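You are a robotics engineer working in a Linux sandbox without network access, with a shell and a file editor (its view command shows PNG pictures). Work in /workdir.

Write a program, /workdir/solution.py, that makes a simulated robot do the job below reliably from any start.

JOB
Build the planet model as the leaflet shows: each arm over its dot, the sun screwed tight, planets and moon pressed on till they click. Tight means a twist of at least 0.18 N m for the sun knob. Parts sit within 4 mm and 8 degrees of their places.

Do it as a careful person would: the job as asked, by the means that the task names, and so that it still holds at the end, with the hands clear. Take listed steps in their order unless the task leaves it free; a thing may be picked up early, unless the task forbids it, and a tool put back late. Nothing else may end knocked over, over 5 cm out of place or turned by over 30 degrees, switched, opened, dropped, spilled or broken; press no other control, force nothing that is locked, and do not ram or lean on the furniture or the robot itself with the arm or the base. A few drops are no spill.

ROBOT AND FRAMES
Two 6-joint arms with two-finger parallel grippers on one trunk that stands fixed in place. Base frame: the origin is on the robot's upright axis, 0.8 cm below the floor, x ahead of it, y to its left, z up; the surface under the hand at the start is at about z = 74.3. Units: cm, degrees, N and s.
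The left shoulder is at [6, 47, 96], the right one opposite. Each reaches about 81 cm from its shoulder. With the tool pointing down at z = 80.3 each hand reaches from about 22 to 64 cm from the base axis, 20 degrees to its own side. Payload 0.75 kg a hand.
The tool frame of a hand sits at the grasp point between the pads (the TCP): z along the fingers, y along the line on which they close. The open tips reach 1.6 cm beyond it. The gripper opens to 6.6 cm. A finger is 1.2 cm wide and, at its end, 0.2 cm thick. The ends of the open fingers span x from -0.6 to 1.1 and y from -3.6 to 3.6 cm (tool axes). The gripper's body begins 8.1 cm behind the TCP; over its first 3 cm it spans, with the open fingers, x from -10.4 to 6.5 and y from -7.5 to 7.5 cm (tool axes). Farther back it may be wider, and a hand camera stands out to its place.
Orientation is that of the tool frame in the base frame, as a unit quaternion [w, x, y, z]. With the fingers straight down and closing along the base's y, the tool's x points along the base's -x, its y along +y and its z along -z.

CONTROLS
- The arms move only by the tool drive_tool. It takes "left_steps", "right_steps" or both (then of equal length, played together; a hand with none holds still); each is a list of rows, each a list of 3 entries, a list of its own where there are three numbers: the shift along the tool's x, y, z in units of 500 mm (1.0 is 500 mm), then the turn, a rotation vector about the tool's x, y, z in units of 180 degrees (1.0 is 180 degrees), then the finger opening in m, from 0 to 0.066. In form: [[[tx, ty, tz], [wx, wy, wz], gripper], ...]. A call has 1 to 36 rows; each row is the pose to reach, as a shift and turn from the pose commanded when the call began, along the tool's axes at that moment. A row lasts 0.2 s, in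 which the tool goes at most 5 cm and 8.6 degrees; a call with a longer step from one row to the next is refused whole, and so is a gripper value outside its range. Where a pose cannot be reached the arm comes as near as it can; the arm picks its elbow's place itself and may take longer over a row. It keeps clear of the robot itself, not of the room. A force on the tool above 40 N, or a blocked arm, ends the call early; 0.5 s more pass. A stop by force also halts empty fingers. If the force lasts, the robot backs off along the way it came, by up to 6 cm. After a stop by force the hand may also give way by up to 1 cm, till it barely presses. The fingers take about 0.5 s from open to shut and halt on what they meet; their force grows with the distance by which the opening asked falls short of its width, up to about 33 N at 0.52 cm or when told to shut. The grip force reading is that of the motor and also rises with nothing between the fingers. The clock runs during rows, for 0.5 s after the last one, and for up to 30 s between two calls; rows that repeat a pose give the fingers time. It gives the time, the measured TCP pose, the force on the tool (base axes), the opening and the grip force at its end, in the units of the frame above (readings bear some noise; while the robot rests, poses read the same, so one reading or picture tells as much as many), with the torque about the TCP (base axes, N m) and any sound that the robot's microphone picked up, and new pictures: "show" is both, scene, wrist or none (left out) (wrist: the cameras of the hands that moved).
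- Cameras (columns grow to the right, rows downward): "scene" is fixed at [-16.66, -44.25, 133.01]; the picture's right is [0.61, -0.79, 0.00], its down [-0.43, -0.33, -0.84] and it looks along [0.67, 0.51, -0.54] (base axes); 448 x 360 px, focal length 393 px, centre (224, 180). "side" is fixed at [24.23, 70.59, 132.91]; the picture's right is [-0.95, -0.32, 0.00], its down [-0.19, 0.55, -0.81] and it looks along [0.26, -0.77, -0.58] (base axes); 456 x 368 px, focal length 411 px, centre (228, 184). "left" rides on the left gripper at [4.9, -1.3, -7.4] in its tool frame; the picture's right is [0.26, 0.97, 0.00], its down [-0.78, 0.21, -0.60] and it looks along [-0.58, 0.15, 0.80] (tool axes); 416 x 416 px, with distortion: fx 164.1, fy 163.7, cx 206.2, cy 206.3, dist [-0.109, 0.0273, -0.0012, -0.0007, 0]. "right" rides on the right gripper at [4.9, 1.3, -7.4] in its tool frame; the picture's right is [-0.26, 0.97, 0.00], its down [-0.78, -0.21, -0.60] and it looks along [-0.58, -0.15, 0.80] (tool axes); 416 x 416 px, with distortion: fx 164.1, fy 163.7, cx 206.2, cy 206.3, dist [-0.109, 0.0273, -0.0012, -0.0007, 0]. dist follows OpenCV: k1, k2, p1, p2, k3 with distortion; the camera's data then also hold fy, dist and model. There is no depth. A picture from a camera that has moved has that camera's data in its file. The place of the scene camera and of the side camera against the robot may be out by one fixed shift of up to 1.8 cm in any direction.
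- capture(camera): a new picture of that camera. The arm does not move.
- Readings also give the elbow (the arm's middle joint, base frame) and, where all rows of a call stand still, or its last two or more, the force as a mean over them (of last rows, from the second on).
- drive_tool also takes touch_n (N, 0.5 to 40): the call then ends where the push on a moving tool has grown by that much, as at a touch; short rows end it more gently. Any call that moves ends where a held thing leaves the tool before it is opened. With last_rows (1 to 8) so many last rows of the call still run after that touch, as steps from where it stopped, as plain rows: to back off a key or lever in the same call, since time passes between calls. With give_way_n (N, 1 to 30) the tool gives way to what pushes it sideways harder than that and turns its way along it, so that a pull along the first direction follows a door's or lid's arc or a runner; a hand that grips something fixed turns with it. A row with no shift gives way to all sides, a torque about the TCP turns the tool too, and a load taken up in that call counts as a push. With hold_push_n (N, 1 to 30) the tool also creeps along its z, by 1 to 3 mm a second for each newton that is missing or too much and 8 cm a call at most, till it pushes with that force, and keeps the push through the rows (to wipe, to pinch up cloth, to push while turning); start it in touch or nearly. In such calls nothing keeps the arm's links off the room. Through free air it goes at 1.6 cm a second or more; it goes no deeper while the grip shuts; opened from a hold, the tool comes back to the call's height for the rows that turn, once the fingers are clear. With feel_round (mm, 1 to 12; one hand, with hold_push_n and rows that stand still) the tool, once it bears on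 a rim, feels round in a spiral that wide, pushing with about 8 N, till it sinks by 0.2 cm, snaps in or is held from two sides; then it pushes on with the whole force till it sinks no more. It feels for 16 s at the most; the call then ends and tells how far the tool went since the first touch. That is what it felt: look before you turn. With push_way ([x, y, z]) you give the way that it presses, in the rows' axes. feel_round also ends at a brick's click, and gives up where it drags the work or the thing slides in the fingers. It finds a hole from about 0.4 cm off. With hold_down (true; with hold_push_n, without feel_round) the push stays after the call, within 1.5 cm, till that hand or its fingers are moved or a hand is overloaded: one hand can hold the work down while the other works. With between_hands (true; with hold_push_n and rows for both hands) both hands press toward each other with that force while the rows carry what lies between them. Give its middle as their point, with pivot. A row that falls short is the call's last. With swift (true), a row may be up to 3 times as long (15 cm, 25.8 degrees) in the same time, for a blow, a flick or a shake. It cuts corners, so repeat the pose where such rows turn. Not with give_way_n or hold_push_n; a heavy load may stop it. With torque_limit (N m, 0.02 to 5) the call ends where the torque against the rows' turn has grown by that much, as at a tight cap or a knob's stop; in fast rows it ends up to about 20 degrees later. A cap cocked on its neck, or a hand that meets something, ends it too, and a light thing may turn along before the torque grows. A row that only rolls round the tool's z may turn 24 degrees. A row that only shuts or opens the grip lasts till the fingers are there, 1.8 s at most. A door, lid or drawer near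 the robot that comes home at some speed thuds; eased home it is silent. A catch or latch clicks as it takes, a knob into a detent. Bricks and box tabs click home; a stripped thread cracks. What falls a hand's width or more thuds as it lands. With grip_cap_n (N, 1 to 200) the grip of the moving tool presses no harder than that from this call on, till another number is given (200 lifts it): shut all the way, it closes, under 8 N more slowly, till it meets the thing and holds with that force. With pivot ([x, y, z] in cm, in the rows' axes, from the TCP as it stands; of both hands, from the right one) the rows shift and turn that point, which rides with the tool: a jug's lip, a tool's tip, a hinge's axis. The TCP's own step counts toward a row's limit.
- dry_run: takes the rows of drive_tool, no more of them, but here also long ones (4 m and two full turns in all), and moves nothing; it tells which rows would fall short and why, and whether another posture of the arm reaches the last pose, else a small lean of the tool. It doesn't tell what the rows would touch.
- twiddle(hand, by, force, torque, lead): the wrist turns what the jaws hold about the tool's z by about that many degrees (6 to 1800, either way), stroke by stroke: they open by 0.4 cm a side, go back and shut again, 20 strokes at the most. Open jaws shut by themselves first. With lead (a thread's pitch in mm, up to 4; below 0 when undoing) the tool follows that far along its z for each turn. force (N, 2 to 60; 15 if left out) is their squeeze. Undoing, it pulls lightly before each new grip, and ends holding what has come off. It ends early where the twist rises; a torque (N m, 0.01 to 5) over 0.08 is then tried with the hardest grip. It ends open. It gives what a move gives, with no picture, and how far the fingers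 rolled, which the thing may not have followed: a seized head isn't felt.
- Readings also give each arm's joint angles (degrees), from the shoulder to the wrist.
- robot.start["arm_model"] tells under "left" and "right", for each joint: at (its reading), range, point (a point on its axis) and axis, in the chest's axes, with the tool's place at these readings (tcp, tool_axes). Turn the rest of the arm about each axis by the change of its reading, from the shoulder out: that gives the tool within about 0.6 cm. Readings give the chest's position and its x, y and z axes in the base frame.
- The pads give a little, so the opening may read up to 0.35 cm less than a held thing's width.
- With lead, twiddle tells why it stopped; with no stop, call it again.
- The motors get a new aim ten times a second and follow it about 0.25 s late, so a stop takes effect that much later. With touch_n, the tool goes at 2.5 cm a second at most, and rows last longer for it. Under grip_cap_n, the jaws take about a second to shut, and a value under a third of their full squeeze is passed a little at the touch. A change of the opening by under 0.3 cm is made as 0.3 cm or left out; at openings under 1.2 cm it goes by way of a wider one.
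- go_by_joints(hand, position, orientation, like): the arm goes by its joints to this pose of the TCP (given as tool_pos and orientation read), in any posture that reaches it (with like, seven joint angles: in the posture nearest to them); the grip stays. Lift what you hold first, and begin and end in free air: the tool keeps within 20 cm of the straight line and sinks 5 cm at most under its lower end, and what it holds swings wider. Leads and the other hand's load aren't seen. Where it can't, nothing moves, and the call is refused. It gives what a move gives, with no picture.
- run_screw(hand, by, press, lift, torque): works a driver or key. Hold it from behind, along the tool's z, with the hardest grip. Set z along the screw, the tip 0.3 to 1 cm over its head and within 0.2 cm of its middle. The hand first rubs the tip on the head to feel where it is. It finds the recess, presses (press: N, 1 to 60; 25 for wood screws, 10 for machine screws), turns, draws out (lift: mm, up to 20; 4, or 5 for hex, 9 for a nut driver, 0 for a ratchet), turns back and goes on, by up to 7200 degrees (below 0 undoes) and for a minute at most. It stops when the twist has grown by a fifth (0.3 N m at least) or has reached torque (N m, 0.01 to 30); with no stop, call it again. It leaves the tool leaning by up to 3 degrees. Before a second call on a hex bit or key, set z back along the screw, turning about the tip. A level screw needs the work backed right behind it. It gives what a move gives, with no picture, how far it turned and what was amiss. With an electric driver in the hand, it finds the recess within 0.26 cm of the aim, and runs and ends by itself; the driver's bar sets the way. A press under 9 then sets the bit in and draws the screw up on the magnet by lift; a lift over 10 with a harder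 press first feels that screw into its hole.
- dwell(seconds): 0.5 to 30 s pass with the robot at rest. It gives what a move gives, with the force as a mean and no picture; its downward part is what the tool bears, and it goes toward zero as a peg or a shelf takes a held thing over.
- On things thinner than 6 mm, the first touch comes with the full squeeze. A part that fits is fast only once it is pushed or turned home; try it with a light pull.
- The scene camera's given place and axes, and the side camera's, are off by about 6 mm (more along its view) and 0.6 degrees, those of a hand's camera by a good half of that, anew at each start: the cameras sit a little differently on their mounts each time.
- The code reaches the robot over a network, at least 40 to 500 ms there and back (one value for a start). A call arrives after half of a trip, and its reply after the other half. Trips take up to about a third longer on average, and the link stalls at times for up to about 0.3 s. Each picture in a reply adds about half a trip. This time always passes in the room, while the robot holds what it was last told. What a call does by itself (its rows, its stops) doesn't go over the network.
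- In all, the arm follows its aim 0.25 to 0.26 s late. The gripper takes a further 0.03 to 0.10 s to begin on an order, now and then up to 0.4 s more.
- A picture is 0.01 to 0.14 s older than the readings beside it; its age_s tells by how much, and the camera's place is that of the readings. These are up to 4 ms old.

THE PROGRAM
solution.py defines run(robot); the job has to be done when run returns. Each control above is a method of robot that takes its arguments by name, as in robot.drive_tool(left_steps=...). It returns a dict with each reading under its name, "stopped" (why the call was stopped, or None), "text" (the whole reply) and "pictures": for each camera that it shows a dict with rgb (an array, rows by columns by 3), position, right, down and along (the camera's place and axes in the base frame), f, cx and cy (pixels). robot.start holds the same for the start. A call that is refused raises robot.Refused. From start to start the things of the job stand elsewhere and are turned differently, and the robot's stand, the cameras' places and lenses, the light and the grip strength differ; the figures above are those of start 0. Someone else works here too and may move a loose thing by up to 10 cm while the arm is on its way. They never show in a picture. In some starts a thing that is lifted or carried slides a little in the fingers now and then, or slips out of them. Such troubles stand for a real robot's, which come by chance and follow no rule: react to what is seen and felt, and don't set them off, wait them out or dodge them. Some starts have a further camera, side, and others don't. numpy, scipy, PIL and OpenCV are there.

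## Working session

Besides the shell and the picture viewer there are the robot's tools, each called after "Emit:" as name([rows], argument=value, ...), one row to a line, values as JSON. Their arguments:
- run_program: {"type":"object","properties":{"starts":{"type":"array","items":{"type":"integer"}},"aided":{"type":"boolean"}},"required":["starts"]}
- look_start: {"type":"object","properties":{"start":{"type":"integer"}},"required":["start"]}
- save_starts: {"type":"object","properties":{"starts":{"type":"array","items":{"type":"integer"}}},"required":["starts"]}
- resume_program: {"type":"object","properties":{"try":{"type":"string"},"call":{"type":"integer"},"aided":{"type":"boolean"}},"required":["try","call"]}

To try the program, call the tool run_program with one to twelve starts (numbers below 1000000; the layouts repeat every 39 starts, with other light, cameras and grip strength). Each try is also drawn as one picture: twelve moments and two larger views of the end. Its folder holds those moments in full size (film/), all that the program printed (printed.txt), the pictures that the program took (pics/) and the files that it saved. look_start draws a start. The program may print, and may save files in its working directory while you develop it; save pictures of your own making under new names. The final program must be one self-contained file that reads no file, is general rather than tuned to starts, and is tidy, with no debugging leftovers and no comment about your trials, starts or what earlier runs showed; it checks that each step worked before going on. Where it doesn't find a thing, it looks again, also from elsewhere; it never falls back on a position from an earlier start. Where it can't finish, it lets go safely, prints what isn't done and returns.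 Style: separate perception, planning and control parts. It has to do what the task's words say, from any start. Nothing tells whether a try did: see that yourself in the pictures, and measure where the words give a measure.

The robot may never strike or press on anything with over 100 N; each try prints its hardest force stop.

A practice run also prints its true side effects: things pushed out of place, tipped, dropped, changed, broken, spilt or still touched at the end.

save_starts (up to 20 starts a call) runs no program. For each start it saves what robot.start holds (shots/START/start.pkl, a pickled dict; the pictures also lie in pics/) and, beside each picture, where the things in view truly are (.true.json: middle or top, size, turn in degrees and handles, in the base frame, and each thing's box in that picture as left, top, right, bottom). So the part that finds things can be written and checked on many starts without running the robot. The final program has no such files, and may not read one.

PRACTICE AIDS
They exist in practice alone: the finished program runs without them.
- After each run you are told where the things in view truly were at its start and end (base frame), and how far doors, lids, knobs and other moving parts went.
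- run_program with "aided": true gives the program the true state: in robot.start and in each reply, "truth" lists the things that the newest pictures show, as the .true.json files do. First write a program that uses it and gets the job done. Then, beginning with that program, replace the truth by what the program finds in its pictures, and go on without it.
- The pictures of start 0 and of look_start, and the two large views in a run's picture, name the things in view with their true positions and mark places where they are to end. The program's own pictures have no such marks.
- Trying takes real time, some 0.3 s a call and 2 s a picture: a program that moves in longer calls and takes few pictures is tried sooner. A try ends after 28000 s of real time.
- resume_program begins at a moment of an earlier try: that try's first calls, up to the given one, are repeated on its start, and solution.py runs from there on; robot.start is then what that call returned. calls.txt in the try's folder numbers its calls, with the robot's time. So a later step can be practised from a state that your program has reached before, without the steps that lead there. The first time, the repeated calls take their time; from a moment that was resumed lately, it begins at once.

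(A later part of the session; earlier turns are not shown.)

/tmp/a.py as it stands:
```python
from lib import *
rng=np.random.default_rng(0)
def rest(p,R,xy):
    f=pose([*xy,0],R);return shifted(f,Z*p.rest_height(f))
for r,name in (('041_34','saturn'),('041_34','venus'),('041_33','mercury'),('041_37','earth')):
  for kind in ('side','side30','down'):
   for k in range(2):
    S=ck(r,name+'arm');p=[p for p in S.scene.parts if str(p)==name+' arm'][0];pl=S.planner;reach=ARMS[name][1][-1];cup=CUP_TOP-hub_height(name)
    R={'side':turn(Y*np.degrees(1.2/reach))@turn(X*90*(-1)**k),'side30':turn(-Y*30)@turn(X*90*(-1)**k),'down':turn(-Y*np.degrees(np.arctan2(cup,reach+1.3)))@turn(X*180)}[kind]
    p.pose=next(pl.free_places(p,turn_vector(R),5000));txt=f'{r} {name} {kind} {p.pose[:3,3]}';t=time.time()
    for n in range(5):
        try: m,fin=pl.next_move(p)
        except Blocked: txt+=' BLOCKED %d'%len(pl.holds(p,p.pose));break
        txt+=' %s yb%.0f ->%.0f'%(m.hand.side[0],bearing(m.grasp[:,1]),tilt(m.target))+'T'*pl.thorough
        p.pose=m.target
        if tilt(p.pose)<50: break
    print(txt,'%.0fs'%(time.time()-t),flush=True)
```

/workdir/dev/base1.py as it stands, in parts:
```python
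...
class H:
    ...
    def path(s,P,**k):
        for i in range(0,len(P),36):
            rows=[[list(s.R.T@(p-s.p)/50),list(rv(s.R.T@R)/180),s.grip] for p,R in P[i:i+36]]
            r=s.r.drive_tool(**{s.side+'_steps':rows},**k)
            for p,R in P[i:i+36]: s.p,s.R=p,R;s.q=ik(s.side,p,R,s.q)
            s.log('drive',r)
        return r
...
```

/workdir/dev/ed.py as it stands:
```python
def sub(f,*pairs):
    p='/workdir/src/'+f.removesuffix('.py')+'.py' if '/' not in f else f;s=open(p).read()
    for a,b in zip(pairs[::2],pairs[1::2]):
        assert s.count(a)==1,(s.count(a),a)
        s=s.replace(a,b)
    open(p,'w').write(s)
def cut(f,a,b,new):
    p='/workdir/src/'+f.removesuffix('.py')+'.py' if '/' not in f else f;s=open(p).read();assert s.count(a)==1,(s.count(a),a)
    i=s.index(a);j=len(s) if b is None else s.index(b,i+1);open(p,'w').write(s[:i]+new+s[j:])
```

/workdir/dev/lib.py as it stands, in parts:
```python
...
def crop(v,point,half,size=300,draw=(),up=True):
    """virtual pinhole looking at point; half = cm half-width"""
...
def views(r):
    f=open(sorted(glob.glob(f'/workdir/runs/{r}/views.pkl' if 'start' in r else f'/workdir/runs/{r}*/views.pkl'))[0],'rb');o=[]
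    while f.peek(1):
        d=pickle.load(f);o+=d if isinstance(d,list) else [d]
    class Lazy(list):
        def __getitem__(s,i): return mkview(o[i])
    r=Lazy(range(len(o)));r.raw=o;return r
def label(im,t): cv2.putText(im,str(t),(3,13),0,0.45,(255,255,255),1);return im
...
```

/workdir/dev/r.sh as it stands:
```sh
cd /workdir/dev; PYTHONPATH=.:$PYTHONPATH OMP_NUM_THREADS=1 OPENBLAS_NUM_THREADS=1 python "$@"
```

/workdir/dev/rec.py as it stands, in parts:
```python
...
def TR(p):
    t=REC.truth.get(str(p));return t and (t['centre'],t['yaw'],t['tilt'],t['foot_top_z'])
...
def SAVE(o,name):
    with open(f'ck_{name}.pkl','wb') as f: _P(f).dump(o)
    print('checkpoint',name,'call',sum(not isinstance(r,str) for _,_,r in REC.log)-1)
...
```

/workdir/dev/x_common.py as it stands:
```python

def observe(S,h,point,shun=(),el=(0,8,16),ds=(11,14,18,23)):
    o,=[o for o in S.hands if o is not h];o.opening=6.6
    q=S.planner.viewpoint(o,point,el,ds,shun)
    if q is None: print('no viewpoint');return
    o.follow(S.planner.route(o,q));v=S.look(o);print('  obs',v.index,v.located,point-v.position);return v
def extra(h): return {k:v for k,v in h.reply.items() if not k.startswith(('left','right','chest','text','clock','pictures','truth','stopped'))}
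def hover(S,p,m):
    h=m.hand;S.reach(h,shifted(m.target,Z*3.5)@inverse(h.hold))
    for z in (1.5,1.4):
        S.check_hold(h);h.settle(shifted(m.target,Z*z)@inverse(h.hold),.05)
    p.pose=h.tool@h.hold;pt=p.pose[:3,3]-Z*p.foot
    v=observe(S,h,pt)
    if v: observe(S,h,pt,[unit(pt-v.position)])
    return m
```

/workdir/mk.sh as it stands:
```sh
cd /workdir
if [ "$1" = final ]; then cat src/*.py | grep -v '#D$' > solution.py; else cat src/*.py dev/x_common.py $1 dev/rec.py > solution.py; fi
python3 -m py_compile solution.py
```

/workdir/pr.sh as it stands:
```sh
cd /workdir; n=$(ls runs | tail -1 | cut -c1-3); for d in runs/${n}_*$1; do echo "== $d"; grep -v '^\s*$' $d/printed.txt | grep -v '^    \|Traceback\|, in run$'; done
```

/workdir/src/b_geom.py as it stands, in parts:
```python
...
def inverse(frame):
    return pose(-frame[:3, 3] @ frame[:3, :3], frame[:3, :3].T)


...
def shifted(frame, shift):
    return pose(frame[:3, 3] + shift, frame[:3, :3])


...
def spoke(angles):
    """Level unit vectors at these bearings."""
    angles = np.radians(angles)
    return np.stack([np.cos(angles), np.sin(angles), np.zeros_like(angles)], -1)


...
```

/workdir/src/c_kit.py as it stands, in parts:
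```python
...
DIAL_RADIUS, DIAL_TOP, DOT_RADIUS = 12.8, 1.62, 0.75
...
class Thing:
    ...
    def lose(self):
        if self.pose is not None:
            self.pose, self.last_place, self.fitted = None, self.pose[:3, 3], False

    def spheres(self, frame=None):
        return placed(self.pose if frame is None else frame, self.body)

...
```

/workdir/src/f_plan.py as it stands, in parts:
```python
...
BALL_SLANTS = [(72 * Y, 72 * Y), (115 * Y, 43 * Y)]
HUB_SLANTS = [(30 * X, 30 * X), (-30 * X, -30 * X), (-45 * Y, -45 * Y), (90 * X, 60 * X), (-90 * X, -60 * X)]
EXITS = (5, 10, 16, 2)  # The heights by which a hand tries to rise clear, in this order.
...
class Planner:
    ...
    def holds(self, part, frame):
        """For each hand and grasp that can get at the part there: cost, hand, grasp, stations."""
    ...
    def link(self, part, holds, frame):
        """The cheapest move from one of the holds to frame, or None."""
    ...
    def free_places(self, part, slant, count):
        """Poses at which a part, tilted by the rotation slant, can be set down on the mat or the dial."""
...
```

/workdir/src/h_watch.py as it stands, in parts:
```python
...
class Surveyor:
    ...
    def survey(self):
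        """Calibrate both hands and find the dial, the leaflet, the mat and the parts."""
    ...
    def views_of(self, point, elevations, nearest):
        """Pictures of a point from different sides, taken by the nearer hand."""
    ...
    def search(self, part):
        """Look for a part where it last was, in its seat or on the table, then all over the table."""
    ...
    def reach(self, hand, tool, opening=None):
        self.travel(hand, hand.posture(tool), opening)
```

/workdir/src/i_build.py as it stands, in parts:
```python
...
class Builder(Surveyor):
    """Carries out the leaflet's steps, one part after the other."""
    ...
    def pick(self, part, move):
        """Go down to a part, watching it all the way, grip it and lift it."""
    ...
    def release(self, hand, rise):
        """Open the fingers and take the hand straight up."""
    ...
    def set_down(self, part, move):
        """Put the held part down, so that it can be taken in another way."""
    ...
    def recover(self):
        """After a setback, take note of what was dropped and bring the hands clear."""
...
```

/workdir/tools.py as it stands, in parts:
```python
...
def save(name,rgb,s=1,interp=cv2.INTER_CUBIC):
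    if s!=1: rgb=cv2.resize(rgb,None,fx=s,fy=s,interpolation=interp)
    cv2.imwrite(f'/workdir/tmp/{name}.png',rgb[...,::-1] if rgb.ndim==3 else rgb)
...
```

```bash
cd /workdir && python - <<'E'
import sys; sys.path.insert(0,'dev')
from ed import *
sub('f_plan','HUB_SLANTS = [(30 * X, 30 * X), (-30 * X, -30 * X), (-45 * Y, -45 * Y), (90 * X, 60 * X), (-90 * X, -60 * X)]',
'''HUB_SLANTS = [(30 * X, 30 * X), (-30 * X, -30 * X), (-45 * Y, -45 * Y), (-60 * Y, -60 * Y),
              (90 * X, 60 * X), (-90 * X, -60 * X), (-90 * Y, -45 * Y)]''')
E
sed -i "s/for kind in ('side','side30','down')/for kind in ('down',)/; s/range(2):/range(1):/" /tmp/a.py;timeout 570 sh dev/r.sh /tmp/a.py; grep -n "checkpoint .*arm call" runs/041_start{33,34,38,47}/printed.txt | cut -c6-
```

```text
041_34 saturn down [-15.57  -7.8    1.26] r yb-90 ->60 r yb120 ->0 7s
041_34 venus down [-13.6   14.77   1.19] l yb-90 ->60 l yb90 ->0 11s
041_33 mercury down [-10.68 -21.25   1.11] r yb90 ->90 l yb-90 ->45 19s
041_37 earth down [-11.84  13.72   1.11] l yb-90 ->60 l yb90 ->0 7s
041_start33/printed.txt:1:checkpoint saturnarm call 48
041_start33/printed.txt:22:checkpoint jupiterarm call 94
041_start33/printed.txt:42:checkpoint marsarm call 130
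041_start33/printed.txt:62:checkpoint eartharm call 169
041_start33/printed.txt:81:checkpoint venusarm call 198
041_start33/printed.txt:111:checkpoint mercuryarm call 266
041_start34/printed.txt:8:checkpoint saturnarm call 88
041_start34/printed.txt:29:checkpoint jupiterarm call 124
041_start34/printed.txt:49:checkpoint marsarm call 164
041_start34/printed.txt:69:checkpoint eartharm call 200
041_start34/printed.txt:88:checkpoint venusarm call 230
041_start34/printed.txt:133:checkpoint mercuryarm call 330
041_start38/printed.txt:1:checkpoint saturnarm call 48
041_start38/printed.txt:22:checkpoint jupiterarm call 96
041_start38/printed.txt:42:checkpoint marsarm call 129
041_start38/printed.txt:62:checkpoint eartharm call 160
041_start38/printed.txt:81:checkpoint venusarm call 198
041_start38/printed.txt:99:checkpoint mercuryarm call 231
041_start47/printed.txt:1:checkpoint saturnarm call 48
041_start47/printed.txt:22:checkpoint jupiterarm call 85
041_start47/printed.txt:42:checkpoint marsarm call 122
041_start47/printed.txt:74:checkpoint eartharm call 187
041_start47/printed.txt:93:checkpoint venusarm call 222
041_start47/printed.txt:111:checkpoint mercuryarm call 256
```

```bash
cd /workdir && cat > dev/x_u.py <<'E'
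def topple(S,p,k,rng):
    pl=S.planner;holds=pl.holds(p,p.pose)
    if k%2: holds=[h for h in holds if abs(h[2][2,0])>.5]
    for n in range(60):
        slant=rng.choice([-1,1])*90*X if k%2==0 else rng.uniform(100,125)*spoke(rng.choice([0,180])+rng.uniform(-70,70))
        for place in pl.free_places(p,slant,60):
            if k%2: place=shifted(place,Z*max(7,2-(p.spheres(place)[:,2]).min()))
            m=pl.link(p,holds,place)
            if m: break
        else: continue
        break
    else: print('no topple');return False
    S.pick(p,m)
    if k%2: S.reach(m.hand,m.target@inverse(m.hand.hold));S.release(m.hand,3)
    else: S.set_down(p,m)
    return True
def run(robot):
    S=Builder(robot);S.survey();rng=np.random.default_rng();o=rng.integers(2)
    for k,p in enumerate(S.scene.parts[:6]):
        try:
            if not topple(S,p,k+o,rng): continue
            p.lose();pt=p.last_place*[1,1,0]+Z*DIAL_TOP
            V=S.views_of(pt,[72]*4,16);t=TR(p)
            print('CASE',p,(k+o)%2,[v.index for v in V],pt,t);SAVE(S,p.name+'down')
        except Setback as e: print('Setback',e);S.recover()
E
sh mk.sh dev/x_u.py
```

```text
(no output)
```

Emit:
run_program(starts=[33,38,47,41], aided=true)

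```text
start 33: the program ran to its end; ended at 207 s after 101 calls; force stops 0; side effects: planets earth arm on the floor; picture: runs/042_start33/film.png
truly, at the start (base frame, cm): star dial middle [46.2, -5.7, 80.6], turned -94.0 degrees; saturn arm middle [32.5, 18.8, 79.2], turned -94.0 degrees; jupiter arm middle [29.2, -28.8, 78.6], turned -94.0 degrees; mars arm middle [38.5, 19.6, 78.0], turned -94.0 degrees; earth arm middle [35.2, -29.1, 77.2], turned -94.0 degrees; venus arm middle [46.1, 13.0, 76.6], turned -175.0 degrees; mercury arm middle [41.2, -37.4, 76.0], turned -59.0 degrees; spacer collar middle [49.1, 24.8, 74.9], turned 101.0 degrees; saturn ball middle [57.9, 21.5, 75.7], turned -94.0 degrees; jupiter ball middle [59.2, -27.6, 76.0], turned 150.0 degrees; mars ball middle [58.7, 10.0, 75.3], turned -125.0 degrees; earth ball middle [49.9, -29.0, 75.5], turned -142.0 degrees; moon ball middle [54.4, -22.8, 75.1], turned -2.0 degrees; venus ball middle [31.3, 5.6, 75.4], turned -110.0 degrees; mercury ball middle [30.7, -2.7, 75.2], turned 61.0 degrees; sun knob middle [43.7, -27.0, 76.4], turned 26.0 degrees
truly, at the end (base frame, cm): star dial middle [46.2, -5.7, 80.6], turned -94.0 degrees; saturn arm middle [32.5, 18.8, 79.2], turned -94.0 degrees; jupiter arm middle [29.2, -28.8, 78.6], turned -94.0 degrees; mars arm middle [38.5, 19.6, 78.0], turned -94.0 degrees; earth arm middle [-7.2, -30.1, 2.7], turned 4.0 degrees; venus arm middle [46.1, 13.0, 76.6], turned -175.0 degrees; mercury arm middle [33.6, -28.8, 76.0], turned -3.0 degrees; spacer collar middle [49.1, 24.8, 74.9], turned 101.0 degrees; saturn ball middle [57.9, 21.5, 75.7], turned -94.0 degrees; jupiter ball middle [59.2, -27.6, 76.0], turned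 150.0 degrees; mars ball middle [58.7, 10.0, 75.3], turned -125.0 degrees; earth ball middle [49.9, -29.0, 75.5], turned -142.0 degrees; moon ball middle [54.4, -22.8, 75.1], turned -2.0 degrees; venus ball middle [31.3, 5.6, 75.4], turned -110.0 degrees; mercury ball middle [30.7, -2.7, 75.2], turned 61.0 degrees; sun knob middle [43.7, -27.0, 76.4], turned 26.0 degrees

start 38: the program ran to its end; ended at 182 s after 80 calls; force stops 0; side effects: none; picture: runs/042_start38/film.png
truly, at the start (base frame, cm): star dial middle [46.6, -7.4, 81.4], turned -89.0 degrees; saturn arm middle [27.5, 7.9, 79.8], turned -95.0 degrees; jupiter arm middle [31.6, -31.8, 79.4], turned -89.0 degrees; mars arm middle [37.7, 13.0, 78.8], turned 82.0 degrees; earth arm middle [37.6, -31.6, 78.1], turned -89.0 degrees; venus arm middle [42.7, 17.4, 77.5], turned -89.0 degrees; mercury arm middle [43.6, -29.9, 76.8], turned -89.0 degrees; spacer collar middle [31.4, 18.5, 75.7], turned 46.0 degrees; saturn ball middle [56.3, 14.3, 76.6], turned -148.0 degrees; jupiter ball middle [60.8, -23.4, 76.9], turned -94.0 degrees; mars ball middle [44.1, 10.4, 76.2], turned -101.0 degrees; earth ball middle [41.6, -39.5, 76.3], turned 177.0 degrees; moon ball middle [53.0, -33.8, 75.9], turned -7.0 degrees; venus ball middle [50.7, 10.8, 76.3], turned -105.0 degrees; mercury ball middle [46.1, -23.8, 76.0], turned -46.0 degrees; sun knob middle [32.0, -19.8, 77.3], turned -89.0 degrees
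truly, at the end (base frame, cm): star dial middle [46.6, -7.4, 81.4], turned -89.0 degrees; saturn arm middle [27.5, 7.9, 79.8], turned -95.0 degrees; jupiter arm middle [31.6, -31.8, 79.4], turned -89.0 degrees; mars arm middle [37.7, 13.0, 78.8], turned 82.0 degrees; earth arm middle [37.6, -31.6, 78.1], turned -89.0 degrees; venus arm middle [42.7, 17.4, 77.5], turned -89.0 degrees; mercury arm middle [42.7, -30.1, 77.2], turned -179.0 degrees; spacer collar middle [31.4, 18.5, 75.7], turned 46.0 degrees; saturn ball middle [56.3, 14.3, 76.6], turned -148.0 degrees; jupiter ball middle [60.8, -23.4, 76.9], turned -94.0 degrees; mars ball middle [44.1, 10.4, 76.2], turned -101.0 degrees; earth ball middle [41.6, -39.5, 76.3], turned 177.0 degrees; moon ball middle [53.0, -33.7, 75.9], turned -7.0 degrees; venus ball middle [50.7, 10.8, 76.3], turned -105.0 degrees; mercury ball middle [46.1, -23.8, 76.0], turned -46.0 degrees; sun knob middle [32.0, -19.8, 77.3], turned -89.0 degrees

start 47: the program ran to its end; ended at 236 s after 110 calls; force stops 0; side effects: none; picture: runs/042_start47/film.png
truly, at the start (base frame, cm): star dial middle [46.9, -7.2, 80.2], turned -86.0 degrees; saturn arm middle [31.3, 18.3, 78.6], turned -89.0 degrees; jupiter arm middle [30.7, -23.8, 78.0], turned 88.0 degrees; mars arm middle [40.4, 20.8, 77.5], turned -33.0 degrees; earth arm middle [39.1, -31.7, 76.8], turned -86.0 degrees; venus arm middle [41.4, 10.3, 76.2], turned 95.0 degrees; mercury arm middle [45.5, -26.3, 75.6], turned 119.0 degrees; spacer collar middle [46.3, 11.5, 74.4], turned 54.0 degrees; saturn ball middle [54.6, 25.1, 75.3], turned 109.0 degrees; jupiter ball middle [40.5, -40.8, 75.6], turned 162.0 degrees; mars ball middle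 [53.3, 10.7, 74.9], turned -86.0 degrees; earth ball middle [30.3, -8.9, 75.0], turned -101.0 degrees; moon ball middle [34.8, -37.2, 74.7], turned 105.0 degrees; venus ball middle [27.2, 13.7, 75.0], turned 86.0 degrees; mercury ball middle [61.1, -30.1, 74.8], turned -9.0 degrees; sun knob middle [27.4, 1.1, 76.0], turned 93.0 degrees
truly, at the end (base frame, cm): star dial middle [46.9, -7.2, 80.2], turned -86.0 degrees; saturn arm middle [31.3, 18.3, 78.6], turned -89.0 degrees; jupiter arm middle [30.7, -23.8, 78.0], turned 88.0 degrees; mars arm middle [42.7, 20.1, 74.9], turned -26.0 degrees; earth arm middle [39.1, -31.7, 76.8], turned -86.0 degrees; venus arm middle [38.6, 23.7, 74.6], turned 154.0 degrees; mercury arm middle [45.5, -26.3, 75.6], turned 119.0 degrees; spacer collar middle [46.3, 11.5, 74.4], turned 54.0 degrees; saturn ball middle [54.6, 25.1, 75.3], turned 109.0 degrees; jupiter ball middle [40.5, -40.8, 75.6], turned 162.0 degrees; mars ball middle [53.3, 10.7, 74.9], turned -86.0 degrees; earth ball middle [30.3, -8.9, 75.0], turned -101.0 degrees; moon ball middle [34.8, -37.2, 74.7], turned 105.0 degrees; venus ball middle [27.2, 13.7, 75.0], turned 86.0 degrees; mercury ball middle [61.1, -30.1, 74.8], turned -9.0 degrees; sun knob middle [27.4, 1.1, 76.0], turned 93.0 degrees

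start 41: the program ran to its end; ended at 233 s after 103 calls; force stops 0; side effects: none; picture: runs/042_start41/film.png
truly, at the start (base frame, cm): star dial middle [51.5, -4.8, 79.9], turned -87.0 degrees; saturn arm middle [35.0, 18.0, 78.5], turned -87.0 degrees; jupiter arm middle [36.5, -28.3, 77.7], turned -81.0 degrees; mars arm middle [40.9, 19.4, 77.3], turned -87.0 degrees; earth arm middle [43.2, -29.3, 76.5], turned -87.0 degrees; venus arm middle [46.9, 19.8, 75.9], turned -87.0 degrees; mercury arm middle [49.1, -27.5, 75.3], turned -87.0 degrees; spacer collar middle [34.9, 6.9, 74.2], turned 86.0 degrees; saturn ball middle [61.6, 25.6, 75.0], turned -96.0 degrees; jupiter ball middle [60.1, -30.5, 75.3], turned 5.0 degrees; mars ball middle [58.8, 14.8, 74.6], turned -132.0 degrees; earth ball middle [52.4, -33.4, 74.8], turned -165.0 degrees; moon ball middle [50.5, -39.9, 73.6], turned 31.0 degrees; venus ball middle [34.3, -8.6, 74.7], turned 31.0 degrees; mercury ball middle [52.0, -21.4, 74.5], turned -88.0 degrees; sun knob middle [33.5, -14.2, 75.7], turned -120.0 degrees
truly, at the end (base frame, cm): star dial middle [51.5, -4.8, 79.9], turned -87.0 degrees; saturn arm middle [35.0, 18.0, 78.5], turned -87.0 degrees; jupiter arm middle [36.5, -28.3, 77.7], turned -81.0 degrees; mars arm middle [45.4, 12.1, 74.6], turned -160.0 degrees; earth arm middle [43.2, -29.3, 76.5], turned -87.0 degrees; venus arm middle [41.7, 12.5, 74.3], turned -6.0 degrees; mercury arm middle [49.1, -27.5, 75.3], turned -87.0 degrees; spacer collar middle [34.9, 6.9, 74.2], turned 86.0 degrees; saturn ball middle [61.6, 25.6, 75.0], turned -96.0 degrees; jupiter ball middle [60.1, -30.5, 75.3], turned 5.0 degrees; mars ball middle [58.8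, 14.8, 74.6], turned -132.0 degrees; earth ball middle [52.4, -33.4, 74.8], turned -165.0 degrees; moon ball middle [50.5, -39.9, 73.6], turned 31.0 degrees; venus ball middle [34.3, -8.6, 74.7], turned 31.0 degrees; mercury ball middle [52.0, -21.4, 74.5], turned -88.0 degrees; sun knob middle [33.5, -14.2, 75.7], turned -120.0 degrees
```

```bash
cd /workdir && sh pr.sh | grep 'CASE\|==\|Setback\|topple\|CRASH\|Error' | cut -c1-150
```

```text
== runs/042_start33
no topple
no topple
no topple
CASE earth arm 1 [26, 27, 28, 29] [-13.09 -18.3    1.62] ([-7.2, -30.1, 2.7], 4.0, 6, [-0.9, 6.3])
no topple
CASE mercury arm 1 [34, 35, 36, 37] [-11.54 -25.18   1.62] ([33.6, -28.8, 76.0], -3.0, 0, [74.3, 77.7])
== runs/042_start38
no topple
no topple
no topple
no topple
no topple
CASE mercury arm 1 [26, 27, 28, 29] [ -7.25 -34.04   1.62] ([42.7, -30.1, 77.2], -179.0, 13, [75.0, 79.3])
== runs/042_start41
no topple
no topple
CASE mars arm 1 [26, 27, 28, 29] [-0.17 10.59  1.62] ([45.8, 11.1, 76.8], 177.0, 37, [72.2, 81.4])
no topple
CASE venus arm 1 [34, 35, 36, 37] [-11.32  11.18   1.62] ([41.7, 12.5, 74.3], -6.0, 152, [70.5, 78.0])
no topple
== runs/042_start47
no topple
no topple
CASE mars arm 1 [26, 27, 28, 29] [-10.82  20.33   1.62] ([42.7, 20.1, 74.9], -26.0, 87, [72.4, 77.3])
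no topple
CASE venus arm 1 [34, 35, 36, 37] [-5.94 20.99  1.62] ([38.6, 23.7, 74.6], 154.0, 138, [70.8, 78.4])
no topple
```

```bash
cd /workdir && python - <<'E'
import sys; sys.path.insert(0,'dev')
from ed import *
sub('/workdir/dev/x_u.py',"pl=S.planner;holds=pl.holds(p,p.pose)\n    if k%2: holds=[h for h in holds if abs(h[2][2,0])>.5]","pl=S.planner;pl.grasps=pl.rim_grasps;holds=pl.holds(p,p.pose);del pl.grasps\n    holds=[h for h in holds if abs(h[2][2,0])>.5]","k+o,rng","int(rng.uniform()<.3),rng","slant,60)","slant,200)","max(7,","max(4,")
E
sh mk.sh dev/x_u.py
```

```text
(no output)
```

Emit:
run_program(starts=[33,38,57], aided=true)

```text
start 33: the program ran to its end; ended at 386 s after 229 calls; force stops 0; side effects: none; picture: runs/043_start33/film.png
truly, at the start (base frame, cm): star dial middle [46.2, -5.7, 80.6], turned -94.0 degrees; saturn arm middle [32.5, 18.8, 79.2], turned -94.0 degrees; jupiter arm middle [29.2, -28.8, 78.6], turned -94.0 degrees; mars arm middle [38.5, 19.6, 78.0], turned -94.0 degrees; earth arm middle [35.2, -29.1, 77.2], turned -94.0 degrees; venus arm middle [46.1, 13.0, 76.6], turned -175.0 degrees; mercury arm middle [41.2, -37.4, 76.0], turned -59.0 degrees; spacer collar middle [49.1, 24.8, 74.9], turned 101.0 degrees; saturn ball middle [57.9, 21.5, 75.7], turned -94.0 degrees; jupiter ball middle [59.2, -27.6, 76.0], turned 150.0 degrees; mars ball middle [58.7, 10.0, 75.3], turned -125.0 degrees; earth ball middle [49.9, -29.0, 75.5], turned -142.0 degrees; moon ball middle [54.4, -22.8, 75.1], turned -2.0 degrees; venus ball middle [31.3, 5.6, 75.4], turned -110.0 degrees; mercury ball middle [30.7, -2.7, 75.2], turned 61.0 degrees; sun knob middle [43.7, -27.0, 76.4], turned 26.0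 degrees
truly, at the end (base frame, cm): star dial middle [46.2, -5.7, 80.6], turned -94.0 degrees; saturn arm middle [48.6, 14.5, 75.3], turned -26.0 degrees; jupiter arm middle [29.1, -28.8, 78.6], turned -95.0 degrees; mars arm middle [37.4, 17.1, 75.3], turned -80.0 degrees; earth arm middle [34.5, -25.0, 75.3], turned 64.0 degrees; venus arm middle [36.1, 23.9, 75.3], turned -28.0 degrees; mercury arm middle [36.4, -23.5, 75.9], turned -98.0 degrees; spacer collar middle [49.1, 24.8, 74.9], turned 101.0 degrees; saturn ball middle [57.9, 21.5, 75.7], turned -94.0 degrees; jupiter ball middle [59.2, -27.6, 76.0], turned 150.0 degrees; mars ball middle [58.7, 9.9, 75.3], turned -125.0 degrees; earth ball middle [49.9, -29.0, 75.5], turned -142.0 degrees; moon ball middle [54.4, -22.8, 75.1], turned -2.0 degrees; venus ball middle [31.3, 5.6, 75.4], turned -110.0 degrees; mercury ball middle [30.7, -2.7, 75.2], turned 61.0 degrees; sun knob middle [43.7, -27.0, 76.4], turned 26.0 degrees

start 38: the program ran to its end; ended at 273 s after 145 calls; force stops 0; side effects: none; picture: runs/043_start38/film.png
truly, at the start (base frame, cm): star dial middle [46.6, -7.4, 81.4], turned -89.0 degrees; saturn arm middle [27.5, 7.9, 79.8], turned -95.0 degrees; jupiter arm middle [31.6, -31.8, 79.4], turned -89.0 degrees; mars arm middle [37.7, 13.0, 78.8], turned 82.0 degrees; earth arm middle [37.6, -31.6, 78.1], turned -89.0 degrees; venus arm middle [42.7, 17.4, 77.5], turned -89.0 degrees; mercury arm middle [43.6, -29.9, 76.8], turned -89.0 degrees; spacer collar middle [31.4, 18.5, 75.7], turned 46.0 degrees; saturn ball middle [56.3, 14.3, 76.6], turned -148.0 degrees; jupiter ball middle [60.8, -23.4, 76.9], turned -94.0 degrees; mars ball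 middle [44.1, 10.4, 76.2], turned -101.0 degrees; earth ball middle [41.6, -39.5, 76.3], turned 177.0 degrees; moon ball middle [53.0, -33.8, 75.9], turned -7.0 degrees; venus ball middle [50.7, 10.8, 76.3], turned -105.0 degrees; mercury ball middle [46.1, -23.8, 76.0], turned -46.0 degrees; sun knob middle [32.0, -19.8, 77.3], turned -89.0 degrees
truly, at the end (base frame, cm): star dial middle [46.6, -7.4, 81.4], turned -89.0 degrees; saturn arm middle [27.5, 7.9, 79.8], turned -95.0 degrees; jupiter arm middle [31.6, -31.8, 79.4], turned -89.0 degrees; mars arm middle [37.1, 13.5, 78.8], turned 74.0 degrees; earth arm middle [37.6, -31.6, 78.1], turned -89.0 degrees; venus arm middle [39.8, 21.2, 76.1], turned 174.0 degrees; mercury arm middle [35.0, 5.2, 76.2], turned -5.0 degrees; spacer collar middle [31.4, 18.5, 75.7], turned 46.0 degrees; saturn ball middle [56.3, 14.3, 76.6], turned -148.0 degrees; jupiter ball middle [60.8, -23.4, 76.9], turned -94.0 degrees; mars ball middle [44.1, 10.4, 76.2], turned -101.0 degrees; earth ball middle [41.6, -39.5, 76.3], turned 177.0 degrees; moon ball middle [53.0, -33.8, 75.9], turned -7.0 degrees; venus ball middle [50.7, 10.8, 76.3], turned -105.0 degrees; mercury ball middle [46.1, -23.8, 76.0], turned -46.0 degrees; sun knob middle [32.0, -19.8, 77.3], turned -89.0 degrees

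start 57: the program ran to its end; ended at 362 s after 180 calls; force stops 0; side effects: none; picture: runs/043_start57/film.png
truly, at the start (base frame, cm): star dial middle [50.4, -3.4, 80.5], turned -88.0 degrees; saturn arm middle [34.1, 19.6, 79.1], turned -88.0 degrees; jupiter arm middle [35.9, -25.3, 78.3], turned 90.0 degrees; mars arm middle [47.8, 24.5, 77.9], turned 61.0 degrees; earth arm middle [50.8, -29.8, 76.9], turned -173.0 degrees; venus arm middle [32.6, -8.3, 76.6], turned -139.0 degrees; mercury arm middle [50.4, -35.9, 75.9], turned -2.0 degrees; spacer collar middle [32.0, 8.2, 74.8], turned 132.0 degrees; saturn ball middle [57.4, 23.8, 75.6], turned -176.0 degrees; jupiter ball middle [65.8, -29.9, 75.9], turned 82.0 degrees; mars ball middle [56.7, 29.8, 75.2], turned 62.0 degrees; earth ball middle [62.3, -34.7, 75.4], turned 13.0 degrees; moon ball middle [30.8, -16.1, 74.0], turned -70.0 degrees; venus ball middle [38.7, 19.8, 75.3], turned -16.0 degrees; mercury ball middle [55.6, -34.5, 75.1], turned 34.0 degrees; sun knob middle [43.4, -20.7, 76.3], turned 121.0 degrees
truly, at the end (base frame, cm): star dial middle [50.4, -3.4, 80.5], turned -88.0 degrees; saturn arm middle [46.4, 11.2, 75.2], turned 145.0 degrees; jupiter arm middle [35.9, -25.3, 78.3], turned 90.0 degrees; mars arm middle [47.8, 24.5, 77.9], turned 61.0 degrees; earth arm middle [54.1, -23.0, 75.2], turned 2.0 degrees; venus arm middle [36.5, 8.7, 75.4], turned 80.0 degrees; mercury arm middle [53.7, -25.5, 75.6], turned -3.0 degrees; spacer collar middle [32.0, 8.2, 74.8], turned 132.0 degrees; saturn ball middle [57.4, 23.8, 75.6], turned -176.0 degrees; jupiter ball middle [65.8, -29.9, 75.9], turned 82.0 degrees; mars ball middle [56.7, 29.8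, 75.2], turned 62.0 degrees; earth ball middle [62.3, -34.7, 75.4], turned 13.0 degrees; moon ball middle [30.8, -16.1, 74.0], turned -70.0 degrees; venus ball middle [38.7, 19.8, 75.3], turned -16.0 degrees; mercury ball middle [55.6, -34.5, 75.1], turned 34.0 degrees; sun knob middle [43.4, -20.7, 76.3], turned 121.0 degrees
```

```bash
cd /workdir && sh pr.sh | grep 'CASE\|==\|Setback\|topple\|CRASH\|Error' | cut -c1-150
cat > dev/cases.py <<'E'
from lib import *
import re
CASES=[]
for f in sorted(glob.glob('/workdir/runs/04[234]*/printed.txt')):
    for l in open(f):
        if l.startswith('CASE'):
            t=eval(l[l.index('('):]);r=f.split('/')[3]
            if t[0][2]>50: CASES.append((r,l.split()[1],eval(re.search(r'\[.*?\]',l).group()),np.array(re.findall(r'\[(.*?)\]',l)[1].split(),float),t,l.split()[1]+'down'))
CASES.append(('041_start34','venus',[77,78,79,80],np.array([-1.4,17,1.6]),([50.6, 18.7, 75.1], -97.0, 152,0),'venusarm0'))
E
cat > /tmp/a.py <<'E'
from cases import *
ims=[label(crop(views(r)[I[0]],pt,9,300),f'{k} {n} {t[2]}') for k,(r,n,I,pt,t,c) in enumerate(CASES)]
ims+=[ims[0]*0]*(-len(ims)%5)
save('a',np.vstack([np.hstack(ims[i:i+5]) for i in range(0,len(ims),5)]))
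E
sh dev/r.sh /tmp/a.py
```

```text
== runs/043_start33
CASE saturn arm 0 [29, 30, 31, 32] [-4.3  22.49  1.62] ([48.6, 14.5, 75.3], -26.0, 88, [72.9, 77.7])
no topple
CASE mars arm 0 [40, 41, 42, 43] [-10.57  23.05   1.62] ([37.2, 17.3, 75.3], -78.0, 87, [72.9, 77.8])
CASE earth arm 1 [48, 49, 50, 51] [-14.28 -27.62   1.62] ([34.7, -24.4, 75.3], 64.0, 90, [73.2, 77.4])
CASE venus arm 0 [59, 60, 61, 62] [-17.04  24.01   1.62] ([36.1, 23.9, 75.3], -28.0, 90, [73.2, 77.5])
CASE mercury arm 1 [70, 71, 72, 73] [ -9.19 -20.99   1.62] ([36.4, -23.5, 75.9], -98.0, 90, [74.3, 77.4])
== runs/043_start38
no topple
no topple
Setback stopped in row 5 (left hand): the held thing left the tool; the commanded pose is now the measured one
no topple
CASE venus arm 1 [32, 33, 34, 35] [-7.66 20.6   1.62] ([39.8, 21.2, 76.1], 174.0, 90, [74.0, 78.3])
CASE mercury arm 0 [43, 44, 45, 46] [-16.9    8.18   1.62] ([35.0, 5.2, 76.2], -5.0, 90, [74.0, 78.3])
== runs/043_start57
CASE saturn arm 0 [26, 27, 28, 29] [ 0.74 11.64  1.62] ([46.4, 11.2, 75.2], 145.0, 88, [72.8, 77.6])
no topple
no topple
CASE earth arm 1 [37, 38, 39, 40] [ -1.52 -21.26   1.62] ([54.1, -23.0, 75.2], 2.0, 90, [73.1, 77.3])
CASE venus arm 0 [48, 49, 50, 51] [-12.05   5.85   1.62] ([36.5, 8.7, 75.4], 80.0, 90, [73.4, 77.3])
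CASE mercury arm 1 [59, 60, 61, 62] [  0.92 -27.23   1.62] ([53.7, -25.5, 75.6], -3.0, 90, [74.0, 77.2])
```

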